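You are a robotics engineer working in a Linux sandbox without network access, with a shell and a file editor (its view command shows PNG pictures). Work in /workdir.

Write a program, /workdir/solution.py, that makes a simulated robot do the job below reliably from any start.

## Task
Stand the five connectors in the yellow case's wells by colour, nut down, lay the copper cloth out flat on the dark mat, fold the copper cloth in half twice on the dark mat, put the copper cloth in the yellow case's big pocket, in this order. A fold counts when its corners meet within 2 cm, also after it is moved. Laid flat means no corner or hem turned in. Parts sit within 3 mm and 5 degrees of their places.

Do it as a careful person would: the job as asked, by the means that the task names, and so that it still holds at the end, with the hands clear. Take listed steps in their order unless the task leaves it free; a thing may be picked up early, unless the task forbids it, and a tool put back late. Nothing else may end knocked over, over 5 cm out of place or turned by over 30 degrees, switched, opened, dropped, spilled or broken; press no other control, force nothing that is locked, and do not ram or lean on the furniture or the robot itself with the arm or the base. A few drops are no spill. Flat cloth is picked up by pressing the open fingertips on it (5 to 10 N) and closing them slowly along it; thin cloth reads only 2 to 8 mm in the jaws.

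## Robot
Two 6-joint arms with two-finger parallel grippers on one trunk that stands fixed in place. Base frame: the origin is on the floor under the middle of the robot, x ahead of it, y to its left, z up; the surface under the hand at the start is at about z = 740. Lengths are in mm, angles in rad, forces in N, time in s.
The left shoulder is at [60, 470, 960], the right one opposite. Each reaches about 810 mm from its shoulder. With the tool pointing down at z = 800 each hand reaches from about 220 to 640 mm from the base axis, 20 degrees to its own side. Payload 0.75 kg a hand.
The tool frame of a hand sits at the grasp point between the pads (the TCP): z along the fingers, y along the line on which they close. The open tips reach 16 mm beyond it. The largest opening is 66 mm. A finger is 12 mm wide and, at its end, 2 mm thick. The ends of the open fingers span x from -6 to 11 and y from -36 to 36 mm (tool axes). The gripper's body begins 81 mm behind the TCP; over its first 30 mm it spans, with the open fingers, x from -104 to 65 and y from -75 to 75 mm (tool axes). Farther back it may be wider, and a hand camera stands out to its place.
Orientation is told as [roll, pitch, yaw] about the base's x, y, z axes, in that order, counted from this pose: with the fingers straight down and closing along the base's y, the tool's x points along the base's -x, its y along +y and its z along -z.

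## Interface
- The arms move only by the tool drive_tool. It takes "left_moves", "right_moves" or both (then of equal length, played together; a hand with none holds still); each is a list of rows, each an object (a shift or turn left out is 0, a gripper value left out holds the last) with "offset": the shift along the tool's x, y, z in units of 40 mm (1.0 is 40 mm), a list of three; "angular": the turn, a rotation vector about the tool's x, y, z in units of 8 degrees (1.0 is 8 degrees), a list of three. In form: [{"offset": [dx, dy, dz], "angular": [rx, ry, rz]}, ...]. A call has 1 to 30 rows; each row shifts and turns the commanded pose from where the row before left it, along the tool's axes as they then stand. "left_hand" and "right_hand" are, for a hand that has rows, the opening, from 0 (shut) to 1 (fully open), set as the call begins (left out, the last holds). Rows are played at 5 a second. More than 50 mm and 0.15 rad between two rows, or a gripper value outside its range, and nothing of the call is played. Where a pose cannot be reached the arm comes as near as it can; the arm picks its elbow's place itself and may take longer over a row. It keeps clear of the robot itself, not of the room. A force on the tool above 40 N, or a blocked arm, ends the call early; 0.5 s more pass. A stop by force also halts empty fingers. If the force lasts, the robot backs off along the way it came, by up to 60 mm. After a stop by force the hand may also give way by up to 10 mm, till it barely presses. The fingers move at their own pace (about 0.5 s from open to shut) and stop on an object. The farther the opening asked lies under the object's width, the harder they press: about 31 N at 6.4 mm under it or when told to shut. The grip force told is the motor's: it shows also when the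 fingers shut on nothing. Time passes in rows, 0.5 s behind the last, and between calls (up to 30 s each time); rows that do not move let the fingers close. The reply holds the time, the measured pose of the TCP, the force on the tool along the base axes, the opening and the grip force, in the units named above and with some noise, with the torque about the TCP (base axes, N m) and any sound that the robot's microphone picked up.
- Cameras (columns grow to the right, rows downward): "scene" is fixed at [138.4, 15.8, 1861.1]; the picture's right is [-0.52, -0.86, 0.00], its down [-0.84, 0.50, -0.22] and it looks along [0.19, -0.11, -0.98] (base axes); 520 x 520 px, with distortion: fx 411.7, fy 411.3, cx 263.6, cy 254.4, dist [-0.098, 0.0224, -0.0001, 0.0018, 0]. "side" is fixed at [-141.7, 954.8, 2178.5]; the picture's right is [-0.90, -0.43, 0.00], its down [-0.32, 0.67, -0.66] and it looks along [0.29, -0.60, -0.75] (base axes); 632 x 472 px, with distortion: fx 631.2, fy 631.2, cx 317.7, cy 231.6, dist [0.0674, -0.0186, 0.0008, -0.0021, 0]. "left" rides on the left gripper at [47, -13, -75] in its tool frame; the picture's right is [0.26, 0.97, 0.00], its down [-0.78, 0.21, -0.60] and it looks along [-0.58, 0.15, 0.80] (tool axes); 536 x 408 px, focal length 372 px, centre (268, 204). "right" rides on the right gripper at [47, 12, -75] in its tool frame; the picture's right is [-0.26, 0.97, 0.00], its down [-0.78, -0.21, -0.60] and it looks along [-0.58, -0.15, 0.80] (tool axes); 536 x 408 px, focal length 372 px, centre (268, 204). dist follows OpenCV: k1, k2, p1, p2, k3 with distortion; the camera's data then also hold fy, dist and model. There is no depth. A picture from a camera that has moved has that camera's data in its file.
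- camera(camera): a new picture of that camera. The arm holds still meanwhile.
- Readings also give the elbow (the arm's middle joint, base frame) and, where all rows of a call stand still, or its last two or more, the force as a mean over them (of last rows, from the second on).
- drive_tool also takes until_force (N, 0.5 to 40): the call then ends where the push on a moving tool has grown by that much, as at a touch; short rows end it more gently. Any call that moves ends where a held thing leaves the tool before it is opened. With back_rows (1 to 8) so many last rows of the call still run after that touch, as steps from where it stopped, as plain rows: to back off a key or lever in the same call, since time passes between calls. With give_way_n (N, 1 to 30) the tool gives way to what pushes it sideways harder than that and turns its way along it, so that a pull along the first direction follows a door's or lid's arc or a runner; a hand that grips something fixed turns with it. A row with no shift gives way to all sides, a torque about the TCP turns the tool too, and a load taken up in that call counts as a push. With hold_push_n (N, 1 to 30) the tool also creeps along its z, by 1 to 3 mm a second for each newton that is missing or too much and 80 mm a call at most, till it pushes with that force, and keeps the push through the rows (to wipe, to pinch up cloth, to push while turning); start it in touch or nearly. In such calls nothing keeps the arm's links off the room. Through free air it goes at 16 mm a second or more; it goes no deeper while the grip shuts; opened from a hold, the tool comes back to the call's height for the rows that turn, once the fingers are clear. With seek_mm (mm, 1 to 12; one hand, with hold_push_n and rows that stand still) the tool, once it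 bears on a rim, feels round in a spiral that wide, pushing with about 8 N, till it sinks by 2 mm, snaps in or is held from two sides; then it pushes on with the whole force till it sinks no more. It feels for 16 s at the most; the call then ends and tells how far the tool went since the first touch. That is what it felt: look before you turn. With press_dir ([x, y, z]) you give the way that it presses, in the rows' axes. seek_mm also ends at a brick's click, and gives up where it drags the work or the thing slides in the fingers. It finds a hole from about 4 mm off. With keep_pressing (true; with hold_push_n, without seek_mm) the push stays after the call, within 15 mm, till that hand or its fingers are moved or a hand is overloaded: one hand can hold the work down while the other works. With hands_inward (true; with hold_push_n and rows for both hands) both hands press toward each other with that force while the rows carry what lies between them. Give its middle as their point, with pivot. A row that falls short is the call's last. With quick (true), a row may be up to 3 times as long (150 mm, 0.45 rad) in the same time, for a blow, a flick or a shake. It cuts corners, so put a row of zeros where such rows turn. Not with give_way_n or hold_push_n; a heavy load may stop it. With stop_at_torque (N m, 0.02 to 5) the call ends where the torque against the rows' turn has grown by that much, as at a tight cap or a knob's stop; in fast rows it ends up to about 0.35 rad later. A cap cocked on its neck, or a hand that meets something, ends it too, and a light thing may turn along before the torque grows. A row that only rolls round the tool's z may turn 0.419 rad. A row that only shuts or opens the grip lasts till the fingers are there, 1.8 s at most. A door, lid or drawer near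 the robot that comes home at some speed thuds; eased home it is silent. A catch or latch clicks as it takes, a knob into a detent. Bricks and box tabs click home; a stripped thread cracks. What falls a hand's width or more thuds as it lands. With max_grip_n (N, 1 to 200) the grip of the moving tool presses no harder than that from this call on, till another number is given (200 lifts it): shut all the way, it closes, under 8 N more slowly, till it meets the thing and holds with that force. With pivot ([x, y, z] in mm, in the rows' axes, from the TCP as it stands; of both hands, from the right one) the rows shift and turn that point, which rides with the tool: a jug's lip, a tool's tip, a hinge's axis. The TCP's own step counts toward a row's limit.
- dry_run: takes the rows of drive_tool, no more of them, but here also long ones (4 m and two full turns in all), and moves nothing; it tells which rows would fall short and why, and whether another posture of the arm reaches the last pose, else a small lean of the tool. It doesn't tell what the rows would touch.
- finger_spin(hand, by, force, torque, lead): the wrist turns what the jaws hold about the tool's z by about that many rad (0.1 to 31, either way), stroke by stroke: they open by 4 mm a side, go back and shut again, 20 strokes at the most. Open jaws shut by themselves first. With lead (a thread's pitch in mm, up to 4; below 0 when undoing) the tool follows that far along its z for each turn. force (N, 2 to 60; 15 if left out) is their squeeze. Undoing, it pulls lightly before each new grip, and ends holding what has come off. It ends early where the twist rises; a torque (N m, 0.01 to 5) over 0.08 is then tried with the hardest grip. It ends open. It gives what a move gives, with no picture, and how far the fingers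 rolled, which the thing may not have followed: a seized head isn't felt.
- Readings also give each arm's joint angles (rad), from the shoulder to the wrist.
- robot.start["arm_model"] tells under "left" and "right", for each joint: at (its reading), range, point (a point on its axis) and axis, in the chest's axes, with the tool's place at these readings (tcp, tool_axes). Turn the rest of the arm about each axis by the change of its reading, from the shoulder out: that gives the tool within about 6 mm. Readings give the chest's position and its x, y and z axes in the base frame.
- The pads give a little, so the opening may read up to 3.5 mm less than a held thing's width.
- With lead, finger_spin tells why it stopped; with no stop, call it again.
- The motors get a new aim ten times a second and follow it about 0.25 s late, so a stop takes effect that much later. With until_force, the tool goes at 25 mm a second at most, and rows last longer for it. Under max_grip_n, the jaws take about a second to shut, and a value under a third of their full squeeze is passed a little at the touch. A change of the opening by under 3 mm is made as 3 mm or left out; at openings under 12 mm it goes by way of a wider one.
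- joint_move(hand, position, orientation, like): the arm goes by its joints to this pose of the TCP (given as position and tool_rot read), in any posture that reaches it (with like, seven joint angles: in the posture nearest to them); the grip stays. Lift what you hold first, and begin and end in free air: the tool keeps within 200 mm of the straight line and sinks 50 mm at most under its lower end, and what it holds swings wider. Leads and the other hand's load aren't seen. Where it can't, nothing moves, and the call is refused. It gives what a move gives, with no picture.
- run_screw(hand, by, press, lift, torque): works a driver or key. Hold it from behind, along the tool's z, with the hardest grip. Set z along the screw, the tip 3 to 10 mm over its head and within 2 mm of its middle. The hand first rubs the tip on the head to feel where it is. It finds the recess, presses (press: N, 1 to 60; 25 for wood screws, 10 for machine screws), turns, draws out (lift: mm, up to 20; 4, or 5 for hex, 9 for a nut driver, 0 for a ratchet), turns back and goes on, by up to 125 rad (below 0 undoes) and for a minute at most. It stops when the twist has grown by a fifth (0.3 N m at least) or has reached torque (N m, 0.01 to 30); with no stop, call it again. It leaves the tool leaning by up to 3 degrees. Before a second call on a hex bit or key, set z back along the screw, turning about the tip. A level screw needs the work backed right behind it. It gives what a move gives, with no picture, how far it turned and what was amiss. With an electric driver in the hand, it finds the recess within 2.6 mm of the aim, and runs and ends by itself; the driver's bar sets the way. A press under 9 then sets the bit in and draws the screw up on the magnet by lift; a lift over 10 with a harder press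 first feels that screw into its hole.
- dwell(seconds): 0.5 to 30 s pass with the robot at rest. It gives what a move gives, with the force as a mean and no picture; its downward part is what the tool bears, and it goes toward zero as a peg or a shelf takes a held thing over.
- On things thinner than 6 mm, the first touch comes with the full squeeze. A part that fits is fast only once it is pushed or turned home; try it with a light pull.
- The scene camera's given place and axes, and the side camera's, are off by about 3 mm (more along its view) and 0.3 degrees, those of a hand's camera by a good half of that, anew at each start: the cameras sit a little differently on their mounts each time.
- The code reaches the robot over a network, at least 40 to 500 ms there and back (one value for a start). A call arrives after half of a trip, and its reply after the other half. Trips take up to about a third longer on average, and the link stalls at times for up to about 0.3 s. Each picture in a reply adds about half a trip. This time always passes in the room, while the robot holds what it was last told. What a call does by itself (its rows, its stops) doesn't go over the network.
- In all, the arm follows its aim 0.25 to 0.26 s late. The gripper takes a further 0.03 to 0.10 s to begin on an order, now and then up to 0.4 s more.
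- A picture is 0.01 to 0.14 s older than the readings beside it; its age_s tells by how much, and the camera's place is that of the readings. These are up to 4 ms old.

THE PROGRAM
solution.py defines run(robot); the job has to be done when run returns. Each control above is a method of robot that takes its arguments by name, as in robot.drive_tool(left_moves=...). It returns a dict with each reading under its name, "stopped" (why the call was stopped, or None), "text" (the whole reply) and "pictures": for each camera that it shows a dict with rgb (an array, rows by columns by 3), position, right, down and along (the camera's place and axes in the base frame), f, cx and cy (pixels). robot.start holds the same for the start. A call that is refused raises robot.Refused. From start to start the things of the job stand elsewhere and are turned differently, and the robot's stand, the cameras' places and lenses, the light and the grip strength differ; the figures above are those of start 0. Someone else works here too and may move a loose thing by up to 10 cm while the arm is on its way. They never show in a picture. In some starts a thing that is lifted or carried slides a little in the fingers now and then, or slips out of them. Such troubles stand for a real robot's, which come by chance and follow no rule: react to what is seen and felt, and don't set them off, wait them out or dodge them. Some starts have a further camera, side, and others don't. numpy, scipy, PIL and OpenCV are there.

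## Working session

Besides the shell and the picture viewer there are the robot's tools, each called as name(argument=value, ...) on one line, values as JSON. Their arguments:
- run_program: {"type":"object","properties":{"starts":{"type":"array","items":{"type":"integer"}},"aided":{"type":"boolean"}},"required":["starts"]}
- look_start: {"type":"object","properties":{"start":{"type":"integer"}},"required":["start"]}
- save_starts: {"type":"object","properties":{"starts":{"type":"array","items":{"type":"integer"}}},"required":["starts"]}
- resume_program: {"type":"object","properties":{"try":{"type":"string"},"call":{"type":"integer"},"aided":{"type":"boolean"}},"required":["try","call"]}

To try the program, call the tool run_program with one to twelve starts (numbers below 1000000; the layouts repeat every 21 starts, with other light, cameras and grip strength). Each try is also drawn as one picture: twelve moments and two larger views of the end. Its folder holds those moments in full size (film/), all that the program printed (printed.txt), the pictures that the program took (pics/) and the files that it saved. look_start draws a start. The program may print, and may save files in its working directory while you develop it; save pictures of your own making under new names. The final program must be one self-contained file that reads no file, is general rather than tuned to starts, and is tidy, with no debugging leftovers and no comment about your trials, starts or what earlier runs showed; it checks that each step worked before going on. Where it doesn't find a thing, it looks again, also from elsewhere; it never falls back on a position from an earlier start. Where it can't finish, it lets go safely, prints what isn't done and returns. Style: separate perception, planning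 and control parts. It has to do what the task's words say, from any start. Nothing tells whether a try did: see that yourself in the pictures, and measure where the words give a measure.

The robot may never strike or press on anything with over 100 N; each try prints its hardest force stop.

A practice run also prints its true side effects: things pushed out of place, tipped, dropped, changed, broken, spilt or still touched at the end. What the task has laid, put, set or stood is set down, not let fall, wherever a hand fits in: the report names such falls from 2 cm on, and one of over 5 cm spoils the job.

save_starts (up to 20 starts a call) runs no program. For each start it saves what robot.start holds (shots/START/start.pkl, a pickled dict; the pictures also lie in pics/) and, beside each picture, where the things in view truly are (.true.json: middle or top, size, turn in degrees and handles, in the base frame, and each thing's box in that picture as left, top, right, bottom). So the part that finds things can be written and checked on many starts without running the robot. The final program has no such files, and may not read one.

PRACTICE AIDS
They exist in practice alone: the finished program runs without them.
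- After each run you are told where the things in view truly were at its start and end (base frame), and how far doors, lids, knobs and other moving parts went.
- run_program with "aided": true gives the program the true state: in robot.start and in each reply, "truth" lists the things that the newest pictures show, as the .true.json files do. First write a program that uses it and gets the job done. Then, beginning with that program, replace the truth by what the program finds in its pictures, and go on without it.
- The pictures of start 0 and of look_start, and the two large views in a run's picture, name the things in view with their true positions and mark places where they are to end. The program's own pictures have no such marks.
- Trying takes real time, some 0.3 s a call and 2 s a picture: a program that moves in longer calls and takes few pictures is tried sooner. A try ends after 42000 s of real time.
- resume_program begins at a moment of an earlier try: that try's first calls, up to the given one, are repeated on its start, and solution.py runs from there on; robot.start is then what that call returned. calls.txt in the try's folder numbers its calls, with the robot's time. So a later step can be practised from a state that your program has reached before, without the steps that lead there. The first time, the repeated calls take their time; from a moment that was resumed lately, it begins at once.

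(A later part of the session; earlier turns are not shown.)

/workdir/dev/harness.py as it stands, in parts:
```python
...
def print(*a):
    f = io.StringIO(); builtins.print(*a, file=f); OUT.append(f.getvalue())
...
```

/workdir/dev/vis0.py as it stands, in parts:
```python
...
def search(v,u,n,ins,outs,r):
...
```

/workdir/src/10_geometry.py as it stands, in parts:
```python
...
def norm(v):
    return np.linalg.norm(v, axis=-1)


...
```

View /workdir/pics/a.png

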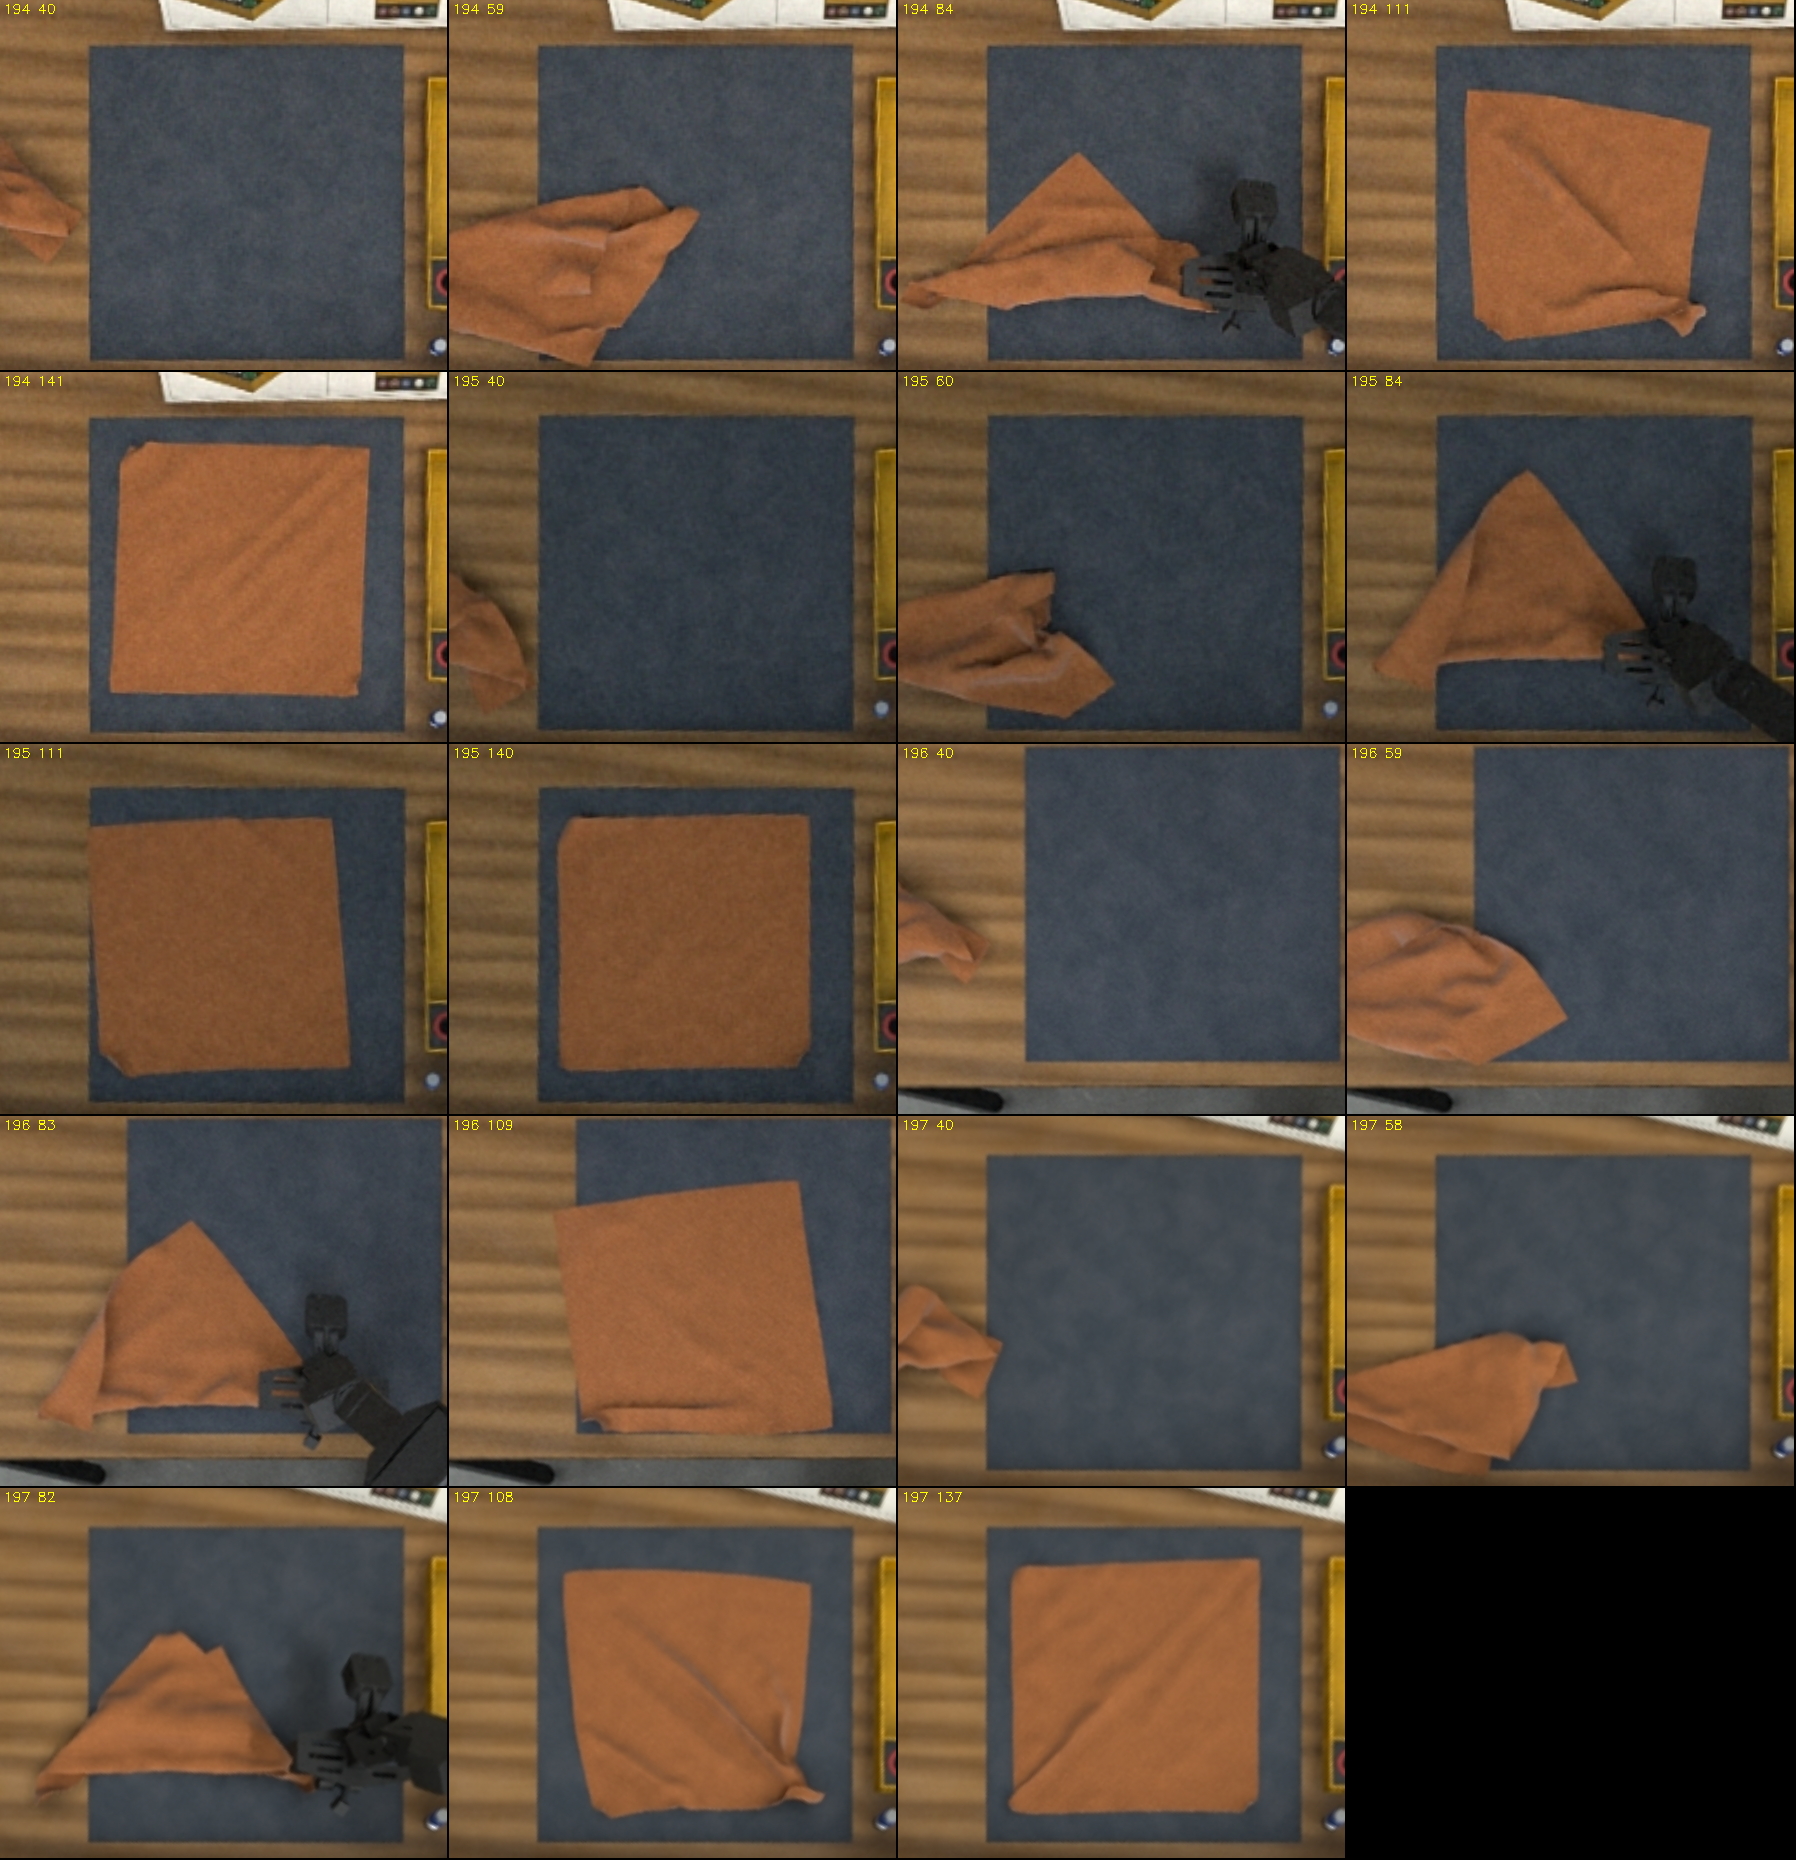

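```bash
cd /workdir/dev; cat > t118.py <<'E'
import glob,re,json,sys,numpy as np
rows=[]
for d in sorted(sum([glob.glob('/workdir/runs/%s_*'%r) for r in sys.argv[1:]],[])):
    try: L=[l.strip() for l in open(d+'/log.txt') if 'text:' not in l]
    except: continue
    step=None; r={}; first=True
    for l in L:
        m=re.match(r'\[\d+\] ([A-Z_]+) t=',l)
        if m:
            step=m[1]
            if step=='OPEN_OUT': r=dict(run=d.split('/')[-1].replace('start',''),n=0,first=first); first=False
            if step=='DRAW_OUT': r['n']=r.get('n',0)+1
            if step in('LAY_AGAIN','TURN_OVER','LAY_BY_NEAR_EDGE','FETCH'): r={}
        m=re.search(r'\[(\d+)\] SHAPE (\S+)/(\S+) true (\S+)',l)
        if m and r:
            c=np.array(json.loads(m[4]),float)
            if step=='DRAW_OUT': r['roll']=float(m[2]); r['call']=m[1]; r['c']=c
            if step=='LAY_TRIANGLE': r['tri']=float(m[2])
            if step=='LAY_BY_EDGE' and 'f' in r: r['lay']=float(m[2]); rows.append(r); r={}
        m=re.search(r'took \{r:Tip\((\S+?\]),(\S+),f(\d+)',l)
        if m and r and step=='DRAW_OUT': r['f']=int(m[3]); r['dir']=int(m[2]); r['xy']=np.array(json.loads(m[1]))
        m=re.search(r'gaps \[(\S+)\]',l)
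        if m and r and float(m[1].split(',')[0])>.9: r.setdefault('g',[]).append(float(m[1].split(',')[0]))
for r in sorted(rows,key=lambda r:r['f']):
    k=np.linalg.norm(r['c'][:,:2]-r['xy'],axis=1); 
    print(r['run'],r['call'],'1st' if r['first'] else '   ','n',r['n'],'flaw %2d dir %4d'%(r['f'],r['dir']),'nK'[k.argmin()%2],'off %2d z %2d'%(k.min(),r['c'][k.argmin(),2]-743),'roll %.2f tri %.2f'%(r['roll'],r['tri']),'lay %.2f'%r['lay'],'***' if r['lay']<.96 else '   ',r['g'][-3:])
E
python3 t118.py 061 062 063 064 070 071 076
```

```text
061_101 63 1st n 2 flaw  1 dir -106 n off  1 z  0 roll 0.45 tri 0.51 lay 1.01     [1.6, 1.6, 1.9]
062_114 78 1st n 1 flaw  1 dir  -98 n off  2 z  0 roll 0.40 tri 0.45 lay 1.02     [2.0, 1.7, 1.9]
063_131 60 1st n 1 flaw  1 dir  -86 n off  3 z  3 roll 0.34 tri 0.46 lay 1.01     [1.6, 1.6, 2.2]
062_118 60 1st n 1 flaw  2 dir  -98 n off 12 z  0 roll 0.30 tri 0.45 lay 1.03     [1.9, 1.9, 2.2]
063_120 61 1st n 1 flaw  2 dir  -97 n off  4 z  0 roll 0.32 tri 0.45 lay 1.02     [1.9, 1.4, 2.4]
064_131 59 1st n 1 flaw  2 dir  -96 n off  4 z 11 roll 0.33 tri 0.49 lay 1.00     [1.6, 1.6, 2.4]
071_158 60 1st n 1 flaw  2 dir  -97 n off  1 z  0 roll 0.40 tri 0.49 lay 1.00     [1.6, 1.6, 2.1]
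071_159 60 1st n 1 flaw  2 dir  -98 n off  3 z  0 roll 0.40 tri 0.49 lay 1.00     [1.6, 1.6, 1.6]
061_102 60 1st n 1 flaw  3 dir  -90 n off  1 z  0 roll 0.39 tri 0.44 lay 1.00     [1.5, 1.5, 2.2]
061_99 60 1st n 1 flaw  3 dir -100 n off  1 z  0 roll 0.41 tri 0.51 lay 1.04     [1.5, 1.4, 1.5]
063_125 61 1st n 1 flaw  3 dir -102 n off  2 z 11 roll 0.39 tri 0.47 lay 0.34 *** [1.5, 1.1, 2.2]
063_127 59 1st n 1 flaw  3 dir  -87 n off  2 z  0 roll 0.34 tri 0.44 lay 1.02     [1.7, 1.7, 1.7]
064_120 60 1st n 1 flaw  3 dir -101 n off  5 z  0 roll 0.39 tri 0.50 lay 0.98     [1.7, 1.7, 1.9]
064_130 60 1st n 1 flaw  3 dir  -98 n off  4 z  0 roll 0.31 tri 0.50 lay 1.03     [1.6, 2.2, 1.9]
070_148 59 1st n 1 flaw  3 dir -106 n off  3 z  0 roll 0.32 tri 0.40 lay 1.03     [1.8, 1.6, 1.6]
070_149 60 1st n 1 flaw  3 dir  -89 n off  2 z  0 roll 0.41 tri 0.45 lay 1.02     [1.9, 1.7, 1.9]
071_160 60 1st n 1 flaw  3 dir  -92 n off  5 z  0 roll 0.35 tri 0.43 lay 1.02     [1.7, 1.7, 1.7]
071_164 291     n 1 flaw  3 dir  -87 K off  1 z  3 roll 0.52 tri 0.59 lay 1.04     [2.5, 2.2, 2.0]
061_103 98 1st n 2 flaw  4 dir  -90 n off  2 z  4 roll 0.40 tri 0.49 lay 0.89 *** [1.7, 1.7, 1.7]
062_108 59 1st n 1 flaw  4 dir -104 n off 21 z  0 roll 0.45 tri 0.48 lay 0.97     [2.4, 1.4, 10.9]
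062_110 60 1st n 1 flaw  4 dir  -95 n off  3 z  0 roll 0.38 tri 0.50 lay 1.03     [1.6, 1.6, 1.6]
064_127 59 1st n 1 flaw  4 dir -100 n off 16 z  0 roll 0.29 tri 0.43 lay 0.93 *** [1.7, 2.3, 2.3]
064_128 60 1st n 1 flaw  4 dir  -91 n off  4 z  0 roll 0.33 tri 0.44 lay 0.98     [1.8, 1.4, 1.8]
070_148 229     n 1 flaw  4 dir  -97 n off  3 z  2 roll 0.34 tri 0.38 lay 0.89 *** [1.4, 1.6, 2.8]
071_165 61 1st n 1 flaw  4 dir  -86 n off  1 z  1 roll 0.37 tri 0.65 lay 1.03     [1.8, 1.8, 1.8]
061_107 60 1st n 1 flaw  5 dir  -93 n off  1 z  0 roll 0.43 tri 0.53 lay 1.03     [2.0, 1.9, 1.9]
062_115 80     n 1 flaw  5 dir  -93 n off  5 z  0 roll 0.35 tri 0.49 lay 0.98     [1.5, 1.5, 2.2]
063_122 60 1st n 1 flaw  5 dir  -87 n off  2 z  3 roll 0.35 tri 0.31 lay 0.88 *** [1.8, 1.8, 2.3]
063_124 60 1st n 1 flaw  5 dir  -93 n off  3 z  4 roll 0.49 tri 0.51 lay 1.02     [1.7, 1.7, 2.1]
064_129 86 1st n 3 flaw  5 dir  -91 n off  3 z  0 roll 0.44 tri 0.49 lay 0.93 *** [1.6, 1.8, 2.3]
070_155 163     n 1 flaw  5 dir  -86 n off 12 z  0 roll 0.46 tri 0.52 lay 1.04     [1.2, 1.6, 1.6]
071_157 245     n 1 flaw  5 dir  -90 n off  3 z  0 roll 0.44 tri 0.48 lay 0.99     [2.5, 1.7, 1.7]
071_162 61 1st n 1 flaw  5 dir  -90 n off  5 z  0 roll 0.37 tri 0.46 lay 0.98     [1.9, 2.2, 1.9]
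071_163 260     n 1 flaw  5 dir  -79 n off  1 z  1 roll 0.43 tri 0.49 lay 1.02     [4.1, 1.9, 2.4]
071_164 60 1st n 1 flaw  5 dir -104 n off  1 z -1 roll 0.43 tri 0.46 lay 1.03     [1.8, 1.8, 2.0]
076_196 59 1st n 1 flaw  5 dir  -99 n off  3 z  0 roll 0.49 tri 0.48 lay 0.98     [2.4, 1.3, 1.9]
076_197 58 1st n 1 flaw  5 dir -118 n off  4 z  1 roll 0.41 tri 0.37 lay 0.91 *** [1.7, 1.7, 1.7]
061_106 106     n 1 flaw  6 dir  -87 K off  3 z 10 roll 0.51 tri 0.54 lay 1.01     [2.3, 1.9, 1.9]
061_97 58 1st n 1 flaw  6 dir -105 n off  5 z  0 roll 0.32 tri 0.47 lay 1.03     [1.5, 1.8, 1.8]
070_150 85 1st n 2 flaw  6 dir  -72 n off  8 z  0 roll 0.35 tri 0.50 lay 1.03     [1.6, 1.6, 1.3]
070_151 127     n 1 flaw  6 dir  -86 K off 38 z  2 roll 0.54 tri 0.46 lay 0.92 *** [1.8, 2.4, 1.8]
070_153 78 1st n 1 flaw  6 dir  -79 n off 13 z  3 roll 0.42 tri 0.69 lay 1.02     [1.4, 1.9, 1.5]
076_195 60 1st n 1 flaw  6 dir  -95 n off  2 z  0 roll 0.42 tri 0.49 lay 1.02     [3.2, 1.8, 2.6]
063_126 145 1st n 3 flaw  7 dir  -90 n off  2 z  0 roll 0.41 tri 0.49 lay 1.01     [1.6, 2.1, 2.0]
064_121 123 1st n 3 flaw  7 dir  -94 n off  4 z  0 roll 0.30 tri 0.41 lay 0.82 *** [2.3, 2.0, 2.0]
071_159 227     n 3 flaw  7 dir  -92 n off  5 z 30 roll 0.44 tri 0.50 lay 1.02     [1.2, 1.8, 1.8]
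061_96 59 1st n 1 flaw  8 dir  -92 n off  7 z  0 roll 0.40 tri 0.43 lay 1.03     [1.7, 1.7, 2.0]
064_124 150     n 1 flaw  8 dir  -86 K off  5 z  5 roll 0.60 tri 0.40 lay 0.95 *** [1.9, 1.7, 1.7]
061_100 120 1st n 3 flaw  9 dir -106 n off  3 z 13 roll 0.40 tri 0.51 lay 1.03     [1.4, 1.7, 1.8]
061_98 59 1st n 1 flaw  9 dir -106 n off 10 z  0 roll 0.39 tri 0.47 lay 0.91 *** [1.6, 1.9, 1.9]
062_119 60 1st n 1 flaw  9 dir  -88 n off  2 z  0 roll 0.44 tri 0.43 lay 1.01     [1.6, 2.0, 2.3]
063_130 58 1st n 1 flaw  9 dir  -93 n off 12 z  0 roll 0.28 tri 0.42 lay 1.03     [1.9, 9.0, 1.9]
064_123 325     n 2 flaw  9 dir  -90 K off  3 z 15 roll 0.53 tri 0.54 lay 1.03     [2.0, 2.0, 1.8]
071_162 192     n 1 flaw  9 dir  -93 K off  5 z 16 roll 0.56 tri 0.54 lay 1.02     [1.9, 1.9, 1.9]
071_167 61 1st n 1 flaw  9 dir  -71 n off  5 z  0 roll 0.41 tri 0.53 lay 0.85 *** [1.8, 2.9, 2.0]
062_112 141     n 2 flaw 10 dir  -91 K off  4 z  0 roll 0.62 tri 0.53 lay 1.02     [2.0, 2.0, 1.7]
063_121 64 1st n 2 flaw 10 dir  -88 n off  4 z  0 roll 0.41 tri 0.42 lay 1.02     [1.7, 1.7, 2.0]
063_125 125     n 1 flaw 10 dir  -85 n off  2 z  0 roll 0.50 tri 0.60 lay 0.96     [1.5, 1.9, 1.9]
070_144 103 1st n 2 flaw 10 dir  -83 n off  8 z 34 roll 0.41 tri 0.45 lay 0.76 *** [1.6, 1.8, 1.9]
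071_160 199     n 1 flaw 10 dir  -96 n off  6 z 17 roll 0.38 tri 0.59 lay 1.01     [6.3, 1.7, 1.7]
071_166 60 1st n 1 flaw 11 dir -119 n off  5 z 15 roll 0.37 tri 0.45 lay 1.03     [1.9, 1.6, 1.9]
062_117 105 1st n 3 flaw 12 dir  -98 n off  2 z  6 roll 0.40 tri 0.43 lay 0.79 *** [1.7, 1.7, 1.7]
064_122 215     n 1 flaw 12 dir  -89 K off  9 z  9 roll 0.54 tri 0.47 lay 1.03     [1.8, 3.1, 2.6]
064_123 60 1st n 1 flaw 12 dir -102 n off  8 z  0 roll 0.43 tri 0.39 lay 0.92 *** [1.8, 2.2, 2.0]
070_152 302     n 1 flaw 12 dir  -97 n off  2 z  0 roll 0.40 tri 0.52 lay 1.00     [1.7, 1.7, 1.9]
071_156 319     n 1 flaw 12 dir  -98 K off 11 z  0 roll 0.47 tri 0.47 lay 0.99     [2.0, 2.0, 1.7]
062_116 59 1st n 1 flaw 13 dir -109 n off  1 z  0 roll 0.45 tri 0.45 lay 1.01     [1.8, 1.4, 2.2]
062_111 83 1st n 2 flaw 14 dir  -71 n off  7 z  0 roll 0.43 tri 0.64 lay 1.02     [1.6, 2.3, 1.8]
062_113 319     n 2 flaw 15 dir -109 K off 14 z  0 roll 0.43 tri 0.45 lay 0.83 *** [2.0, 2.3, 1.3]
063_128 59 1st n 1 flaw 15 dir  -96 n off  8 z  0 roll 0.37 tri 0.40 lay 0.94 *** [1.8, 2.9, 2.5]
064_122 60 1st n 1 flaw 15 dir  -85 n off  4 z  0 roll 0.47 tri 0.50 lay 1.02     [1.8, 1.8, 1.8]
071_161 130     n 2 flaw 15 dir  -79 n off  5 z  1 roll 0.26 tri 0.51 lay 0.75 *** [2.0, 2.9, 2.0]
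071_163 126 1st n 3 flaw 16 dir -122 n off  3 z  4 roll 0.39 tri 0.58 lay 0.98     [5.8, 3.4, 1.9]
062_113 58 1st n 1 flaw 17 dir  -87 n off  4 z  1 roll 0.30 tri 0.39 lay 0.85 *** [2.0, 2.0, 2.6]
070_146 59 1st n 1 flaw 17 dir  -88 n off  8 z  0 roll 0.36 tri 0.45 lay 1.04     [1.8, 1.8, 1.4]
063_129 89 1st n 3 flaw 19 dir -108 n off  2 z  3 roll 0.52 tri 0.51 lay 0.97     [1.6, 1.8, 1.6]
064_126 79 1st n 1 flaw 19 dir  -69 n off  7 z 13 roll 0.44 tri 0.48 lay 0.95 *** [2.3, 1.5, 3.2]
071_156 60 1st n 1 flaw 19 dir  -89 n off 25 z  0 roll 0.41 tri 0.50 lay 0.98     [1.7, 2.0, 1.8]
071_166 276     n 1 flaw 19 dir  -60 n off  5 z 10 roll 0.38 tri 0.45 lay 0.22 *** [1.9, 1.1, 1.6]
076_194 59 1st n 1 flaw 19 dir  -79 n off  3 z  0 roll 0.56 tri 0.39 lay 0.85 *** [1.9, 1.9, 2.9]
061_105 158     n 2 flaw 20 dir  -92 n off  5 z 16 roll 0.37 tri 0.45 lay 1.02     [2.4, 1.4, 1.7]
062_109 58 1st n 1 flaw 20 dir -101 n off  6 z  0 roll 0.37 tri 0.46 lay 1.02     [1.6, 1.9, 1.8]
064_125 59 1st n 1 flaw 21 dir  -96 n off  3 z 10 roll 0.29 tri 0.45 lay 0.98     [1.5, 1.5, 3.0]
070_145 120 1st n 2 flaw 21 dir  -94 n off 10 z  1 roll 0.37 tri 0.48 lay 0.96     [1.2, 1.6, 1.5]
063_123 103 1st n 2 flaw 22 dir -110 n off  2 z  0 roll 0.34 tri 0.54 lay 0.97     [2.5, 3.8, 2.5]
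070_154 64 1st n 2 flaw 28 dir -115 n off  0 z  0 roll 0.45 tri 0.42 lay 0.93 *** [2.3, 2.1, 1.6]
070_151 62 1st n 2 flaw 29 dir  -88 n off  2 z  0 roll 0.33 tri 0.49 lay 0.23 *** [1.8, 1.4, 2.0]
070_155 59 1st n 1 flaw 30 dir  -73 n off 12 z 11 roll 0.34 tri 0.49 lay 0.48 *** [2.0, 1.8, 2.0]
061_104 58 1st n 1 flaw 38 dir  -72 n off  3 z  0 roll 0.38 tri 0.43 lay 0.98     [1.8, 1.8, 1.6]
070_152 102 1st n 2 flaw 39 dir -102 n off  2 z  0 roll 0.35 tri 0.52 lay 0.99     [1.9, 1.7, 1.2]
070_147 119 1st n 2 flaw 42 dir  -90 n off 36 z 14 roll 0.36 tri 0.56 lay 0.90 *** [1.6, 11.0, 1.6]
```

```bash
cd /workdir; ls; ls src dev old; wc -l src/*; diff old/src_071/80_cloth.py src/80_cloth.py
```

```text
dev
mont.py
old
pics
runs
shots
solution.py
src
start0
sum.py
sum.txt
dev:
base0.py
build.py
c2.py
c3.py
c4.py
c5.py
c6.py
c7.py
c8.py
c9.py
close.pkl
common.py
e1.py
e10.py
e11.py
e12.py
e13.py
e14.py
e15.py
e16.py
e17.py
e18.py
e19.py
e2.py
e20.py
e3.py
e30.py
e31.py
e32.py
e33.py
e34.py
e4.py
e40.py
e41.py
e42.py
e43.py
e44.py
e45.py
e46.py
e5.py
e50.py
e51.py
e52.py
e53.py
e6.py
e60.py
e7.py
e70.py
e71.py
e8.py
e9.py
ed.py
edit1.py
edit2.py
f2.pkl
fake.py
harness.py
lib.py
lint.py
mm.py
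old2_35_cloth.py
old2_80_cloth.py
old_80_cloth.py
p1.py
p2.py
p3.py
p4.py
p76.py
r46.pkl
res.sh
src_v1
t1.py
t10.py
t100.py
t101.py
t102.py
t103.py
t104.py
t105.py
t106.py
t107.py
t108.py
t109.py
t11.py
t110.py
t111.py
t112.py
t113.py
t114.py
t115.py
t116.py
t117.py
t118.py
t12.py
t13.py
t14.py
t15.py
t16.py
t17.py
t18.py
t19.py
t2.py
t20.py
t21.py
t22.py
t23.py
t24.py
t25.py
t26.py
t27.py
t28.py
t29.py
t3.py
t30.py
t31.py
t32.py
t33.py
t34.py
t35.py
t36.py
t37.py
t38.py
t39.py
t4.py
t40.py
t41.py
t42.py
t43.py
t44.py
t45.py
t46.py
t47.py
t48.py
t49.py
t5.py
t50.py
t51.py
t52.py
t53.py
t54.py
t55.py
t56.py
t57.py
t58.py
t59.py
t6.py
t60.py
t61.py
t62.py
t63.py
t64.py
t65.py
t66.py
t67.py
t68.py
t69.py
t7.py
t70.py
t71.py
t72.py
t73.py
t74.py
t75.py
t76.py
t77.py
t78.py
t79.py
t8.py
t80.py
t81.py
t82.py
t83.py
t84.py
t85.py
t86.py
t87.py
t88.py
t89.py
t9.py
t90.py
t91.py
t92.py
t93.py
t94.py
t95.py
t96.py
t97.py
t98.py
t99.py
tile.py
u.py
vis0.py
x1.py
x2.py
x3.py
x4.py
x5.py

old:
src_051
src_055
src_056
src_057
src_058
src_059
src_061
src_062
src_064
src_065
src_071
src_075

src:
10_geometry.py
20_vision.py
30_connectors.py
35_cloth.py
40_planning.py
50_control.py
60_survey.py
70_seating.py
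80_cloth.py
90_packing.py
   274 src/10_geometry.py
   395 src/20_vision.py
   203 src/30_connectors.py
   256 src/35_cloth.py
   213 src/40_planning.py
   145 src/50_control.py
   106 src/60_survey.py
   336 src/70_seating.py
   633 src/80_cloth.py
   138 src/90_packing.py
  2699 total
7a8
> OTHER_HAND = {"left": "right", "right": "left"}
277c278
<     # A roll is this long only if it hangs from a corner.
---
>     # A roll is this long only if its tail is a corner.
279,280d279
<     # A pinch bends a tip up. With the hands tilted so far, the cloth's weight bends it back.
<     BACK_TILT = 0.9
323c322
<                       if -55 < norm(tip.xy - corner.xy) - CLOTH_SIDE < 35 and tip.xy[0] < corner.xy[0] - 120]
---
>                       if -55 < norm(tip.xy - corner.xy) - CLOTH_SIDE < 35 and tip.xy[0] > corner.xy[0] + 120]
327c326
<         self.lay_by_edge()
---
>         self.lay_by_edge(OTHER_FACE)
344c343
<         """Lifts the roll by both ends and lays it so that its loose corners point to the robot.
---
>         """Lifts the roll by both ends and lays it so that its loose corners point away from the robot.
349c348
<         middle = np.array([545, self.job.mat[1] / 2 + 50])
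---
>         middle = np.array([305, self.job.mat[1] / 2 + 80])
355,356c354,356
<         self.carry([self.lift_off(HANDS), over((-205, 80), 170), over((-250, 0), 290)], pace=24, rest=4)
<         self.carry([over((-235, 0), 215), over((-45, 0), 50, 0.3), over((0, 0), 26, 0.5)], pace=20)
---
>         self.carry([self.lift_off(HANDS), over((45, 60), 170), over((120, 20), 290), over((250, 0), 290)],
>                    pace=24, rest=4)
>         self.carry([over((235, 0), 215), over((45, 0), 50, 0.2), over((0, 0), 26, 0.3)], pace=20)
372,375c372
<         spots = self.take(corners)
<         for hold in self.held.values():
<             hold.face = OTHER_FACE if turns_over(spots, shape) else SAME_FACE
<         self.lay_by_edge()
---
>         self.lay_by_edge(OTHER_FACE if turns_over(self.take(corners), shape) else SAME_FACE)
377c374
<     def lay_by_edge(self):
---
>     def lay_by_edge(self, face):
378a376,377
>         for hold in self.held.values():
>             hold.face = face
385c384
<             return self.over(targets, height, tilt * (1.0 if self.held["left"].face == SAME_FACE else 0.2), (run, 0))
---
>             return self.over(targets, height, tilt if face == SAME_FACE else 0.2 * tilt, (run, 0))
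389c388
<         self.carry([start, half_way, first, over(270, 345, self.BACK_TILT), over(300, 345)], pace=25, rest=2)
---
>         self.carry([start, half_way, first, over(300, 345)], pace=25, rest=2)
412c411
<         for hand, other in (HANDS, HANDS[::-1]):
---
>         for hand, other in OTHER_HAND.items():
422c421
<         other = HANDS[1 - HANDS.index(hand)]
---
>         other = OTHER_HAND[hand]
465,466d463
<     # The upper half tends to land too far from the robot; the ends of the second crease are set against that.
<     SKEW = 2.0
534,535c531,532
<         self.take_lower_layer(near.shifted((0, self.SKEW)))
<         far = self.find_hems({"right": far.shifted((0, -self.SKEW))})["right"]
---
>         self.take_lower_layer(near)
>         far = self.find_hems({"right": far})["right"]
```

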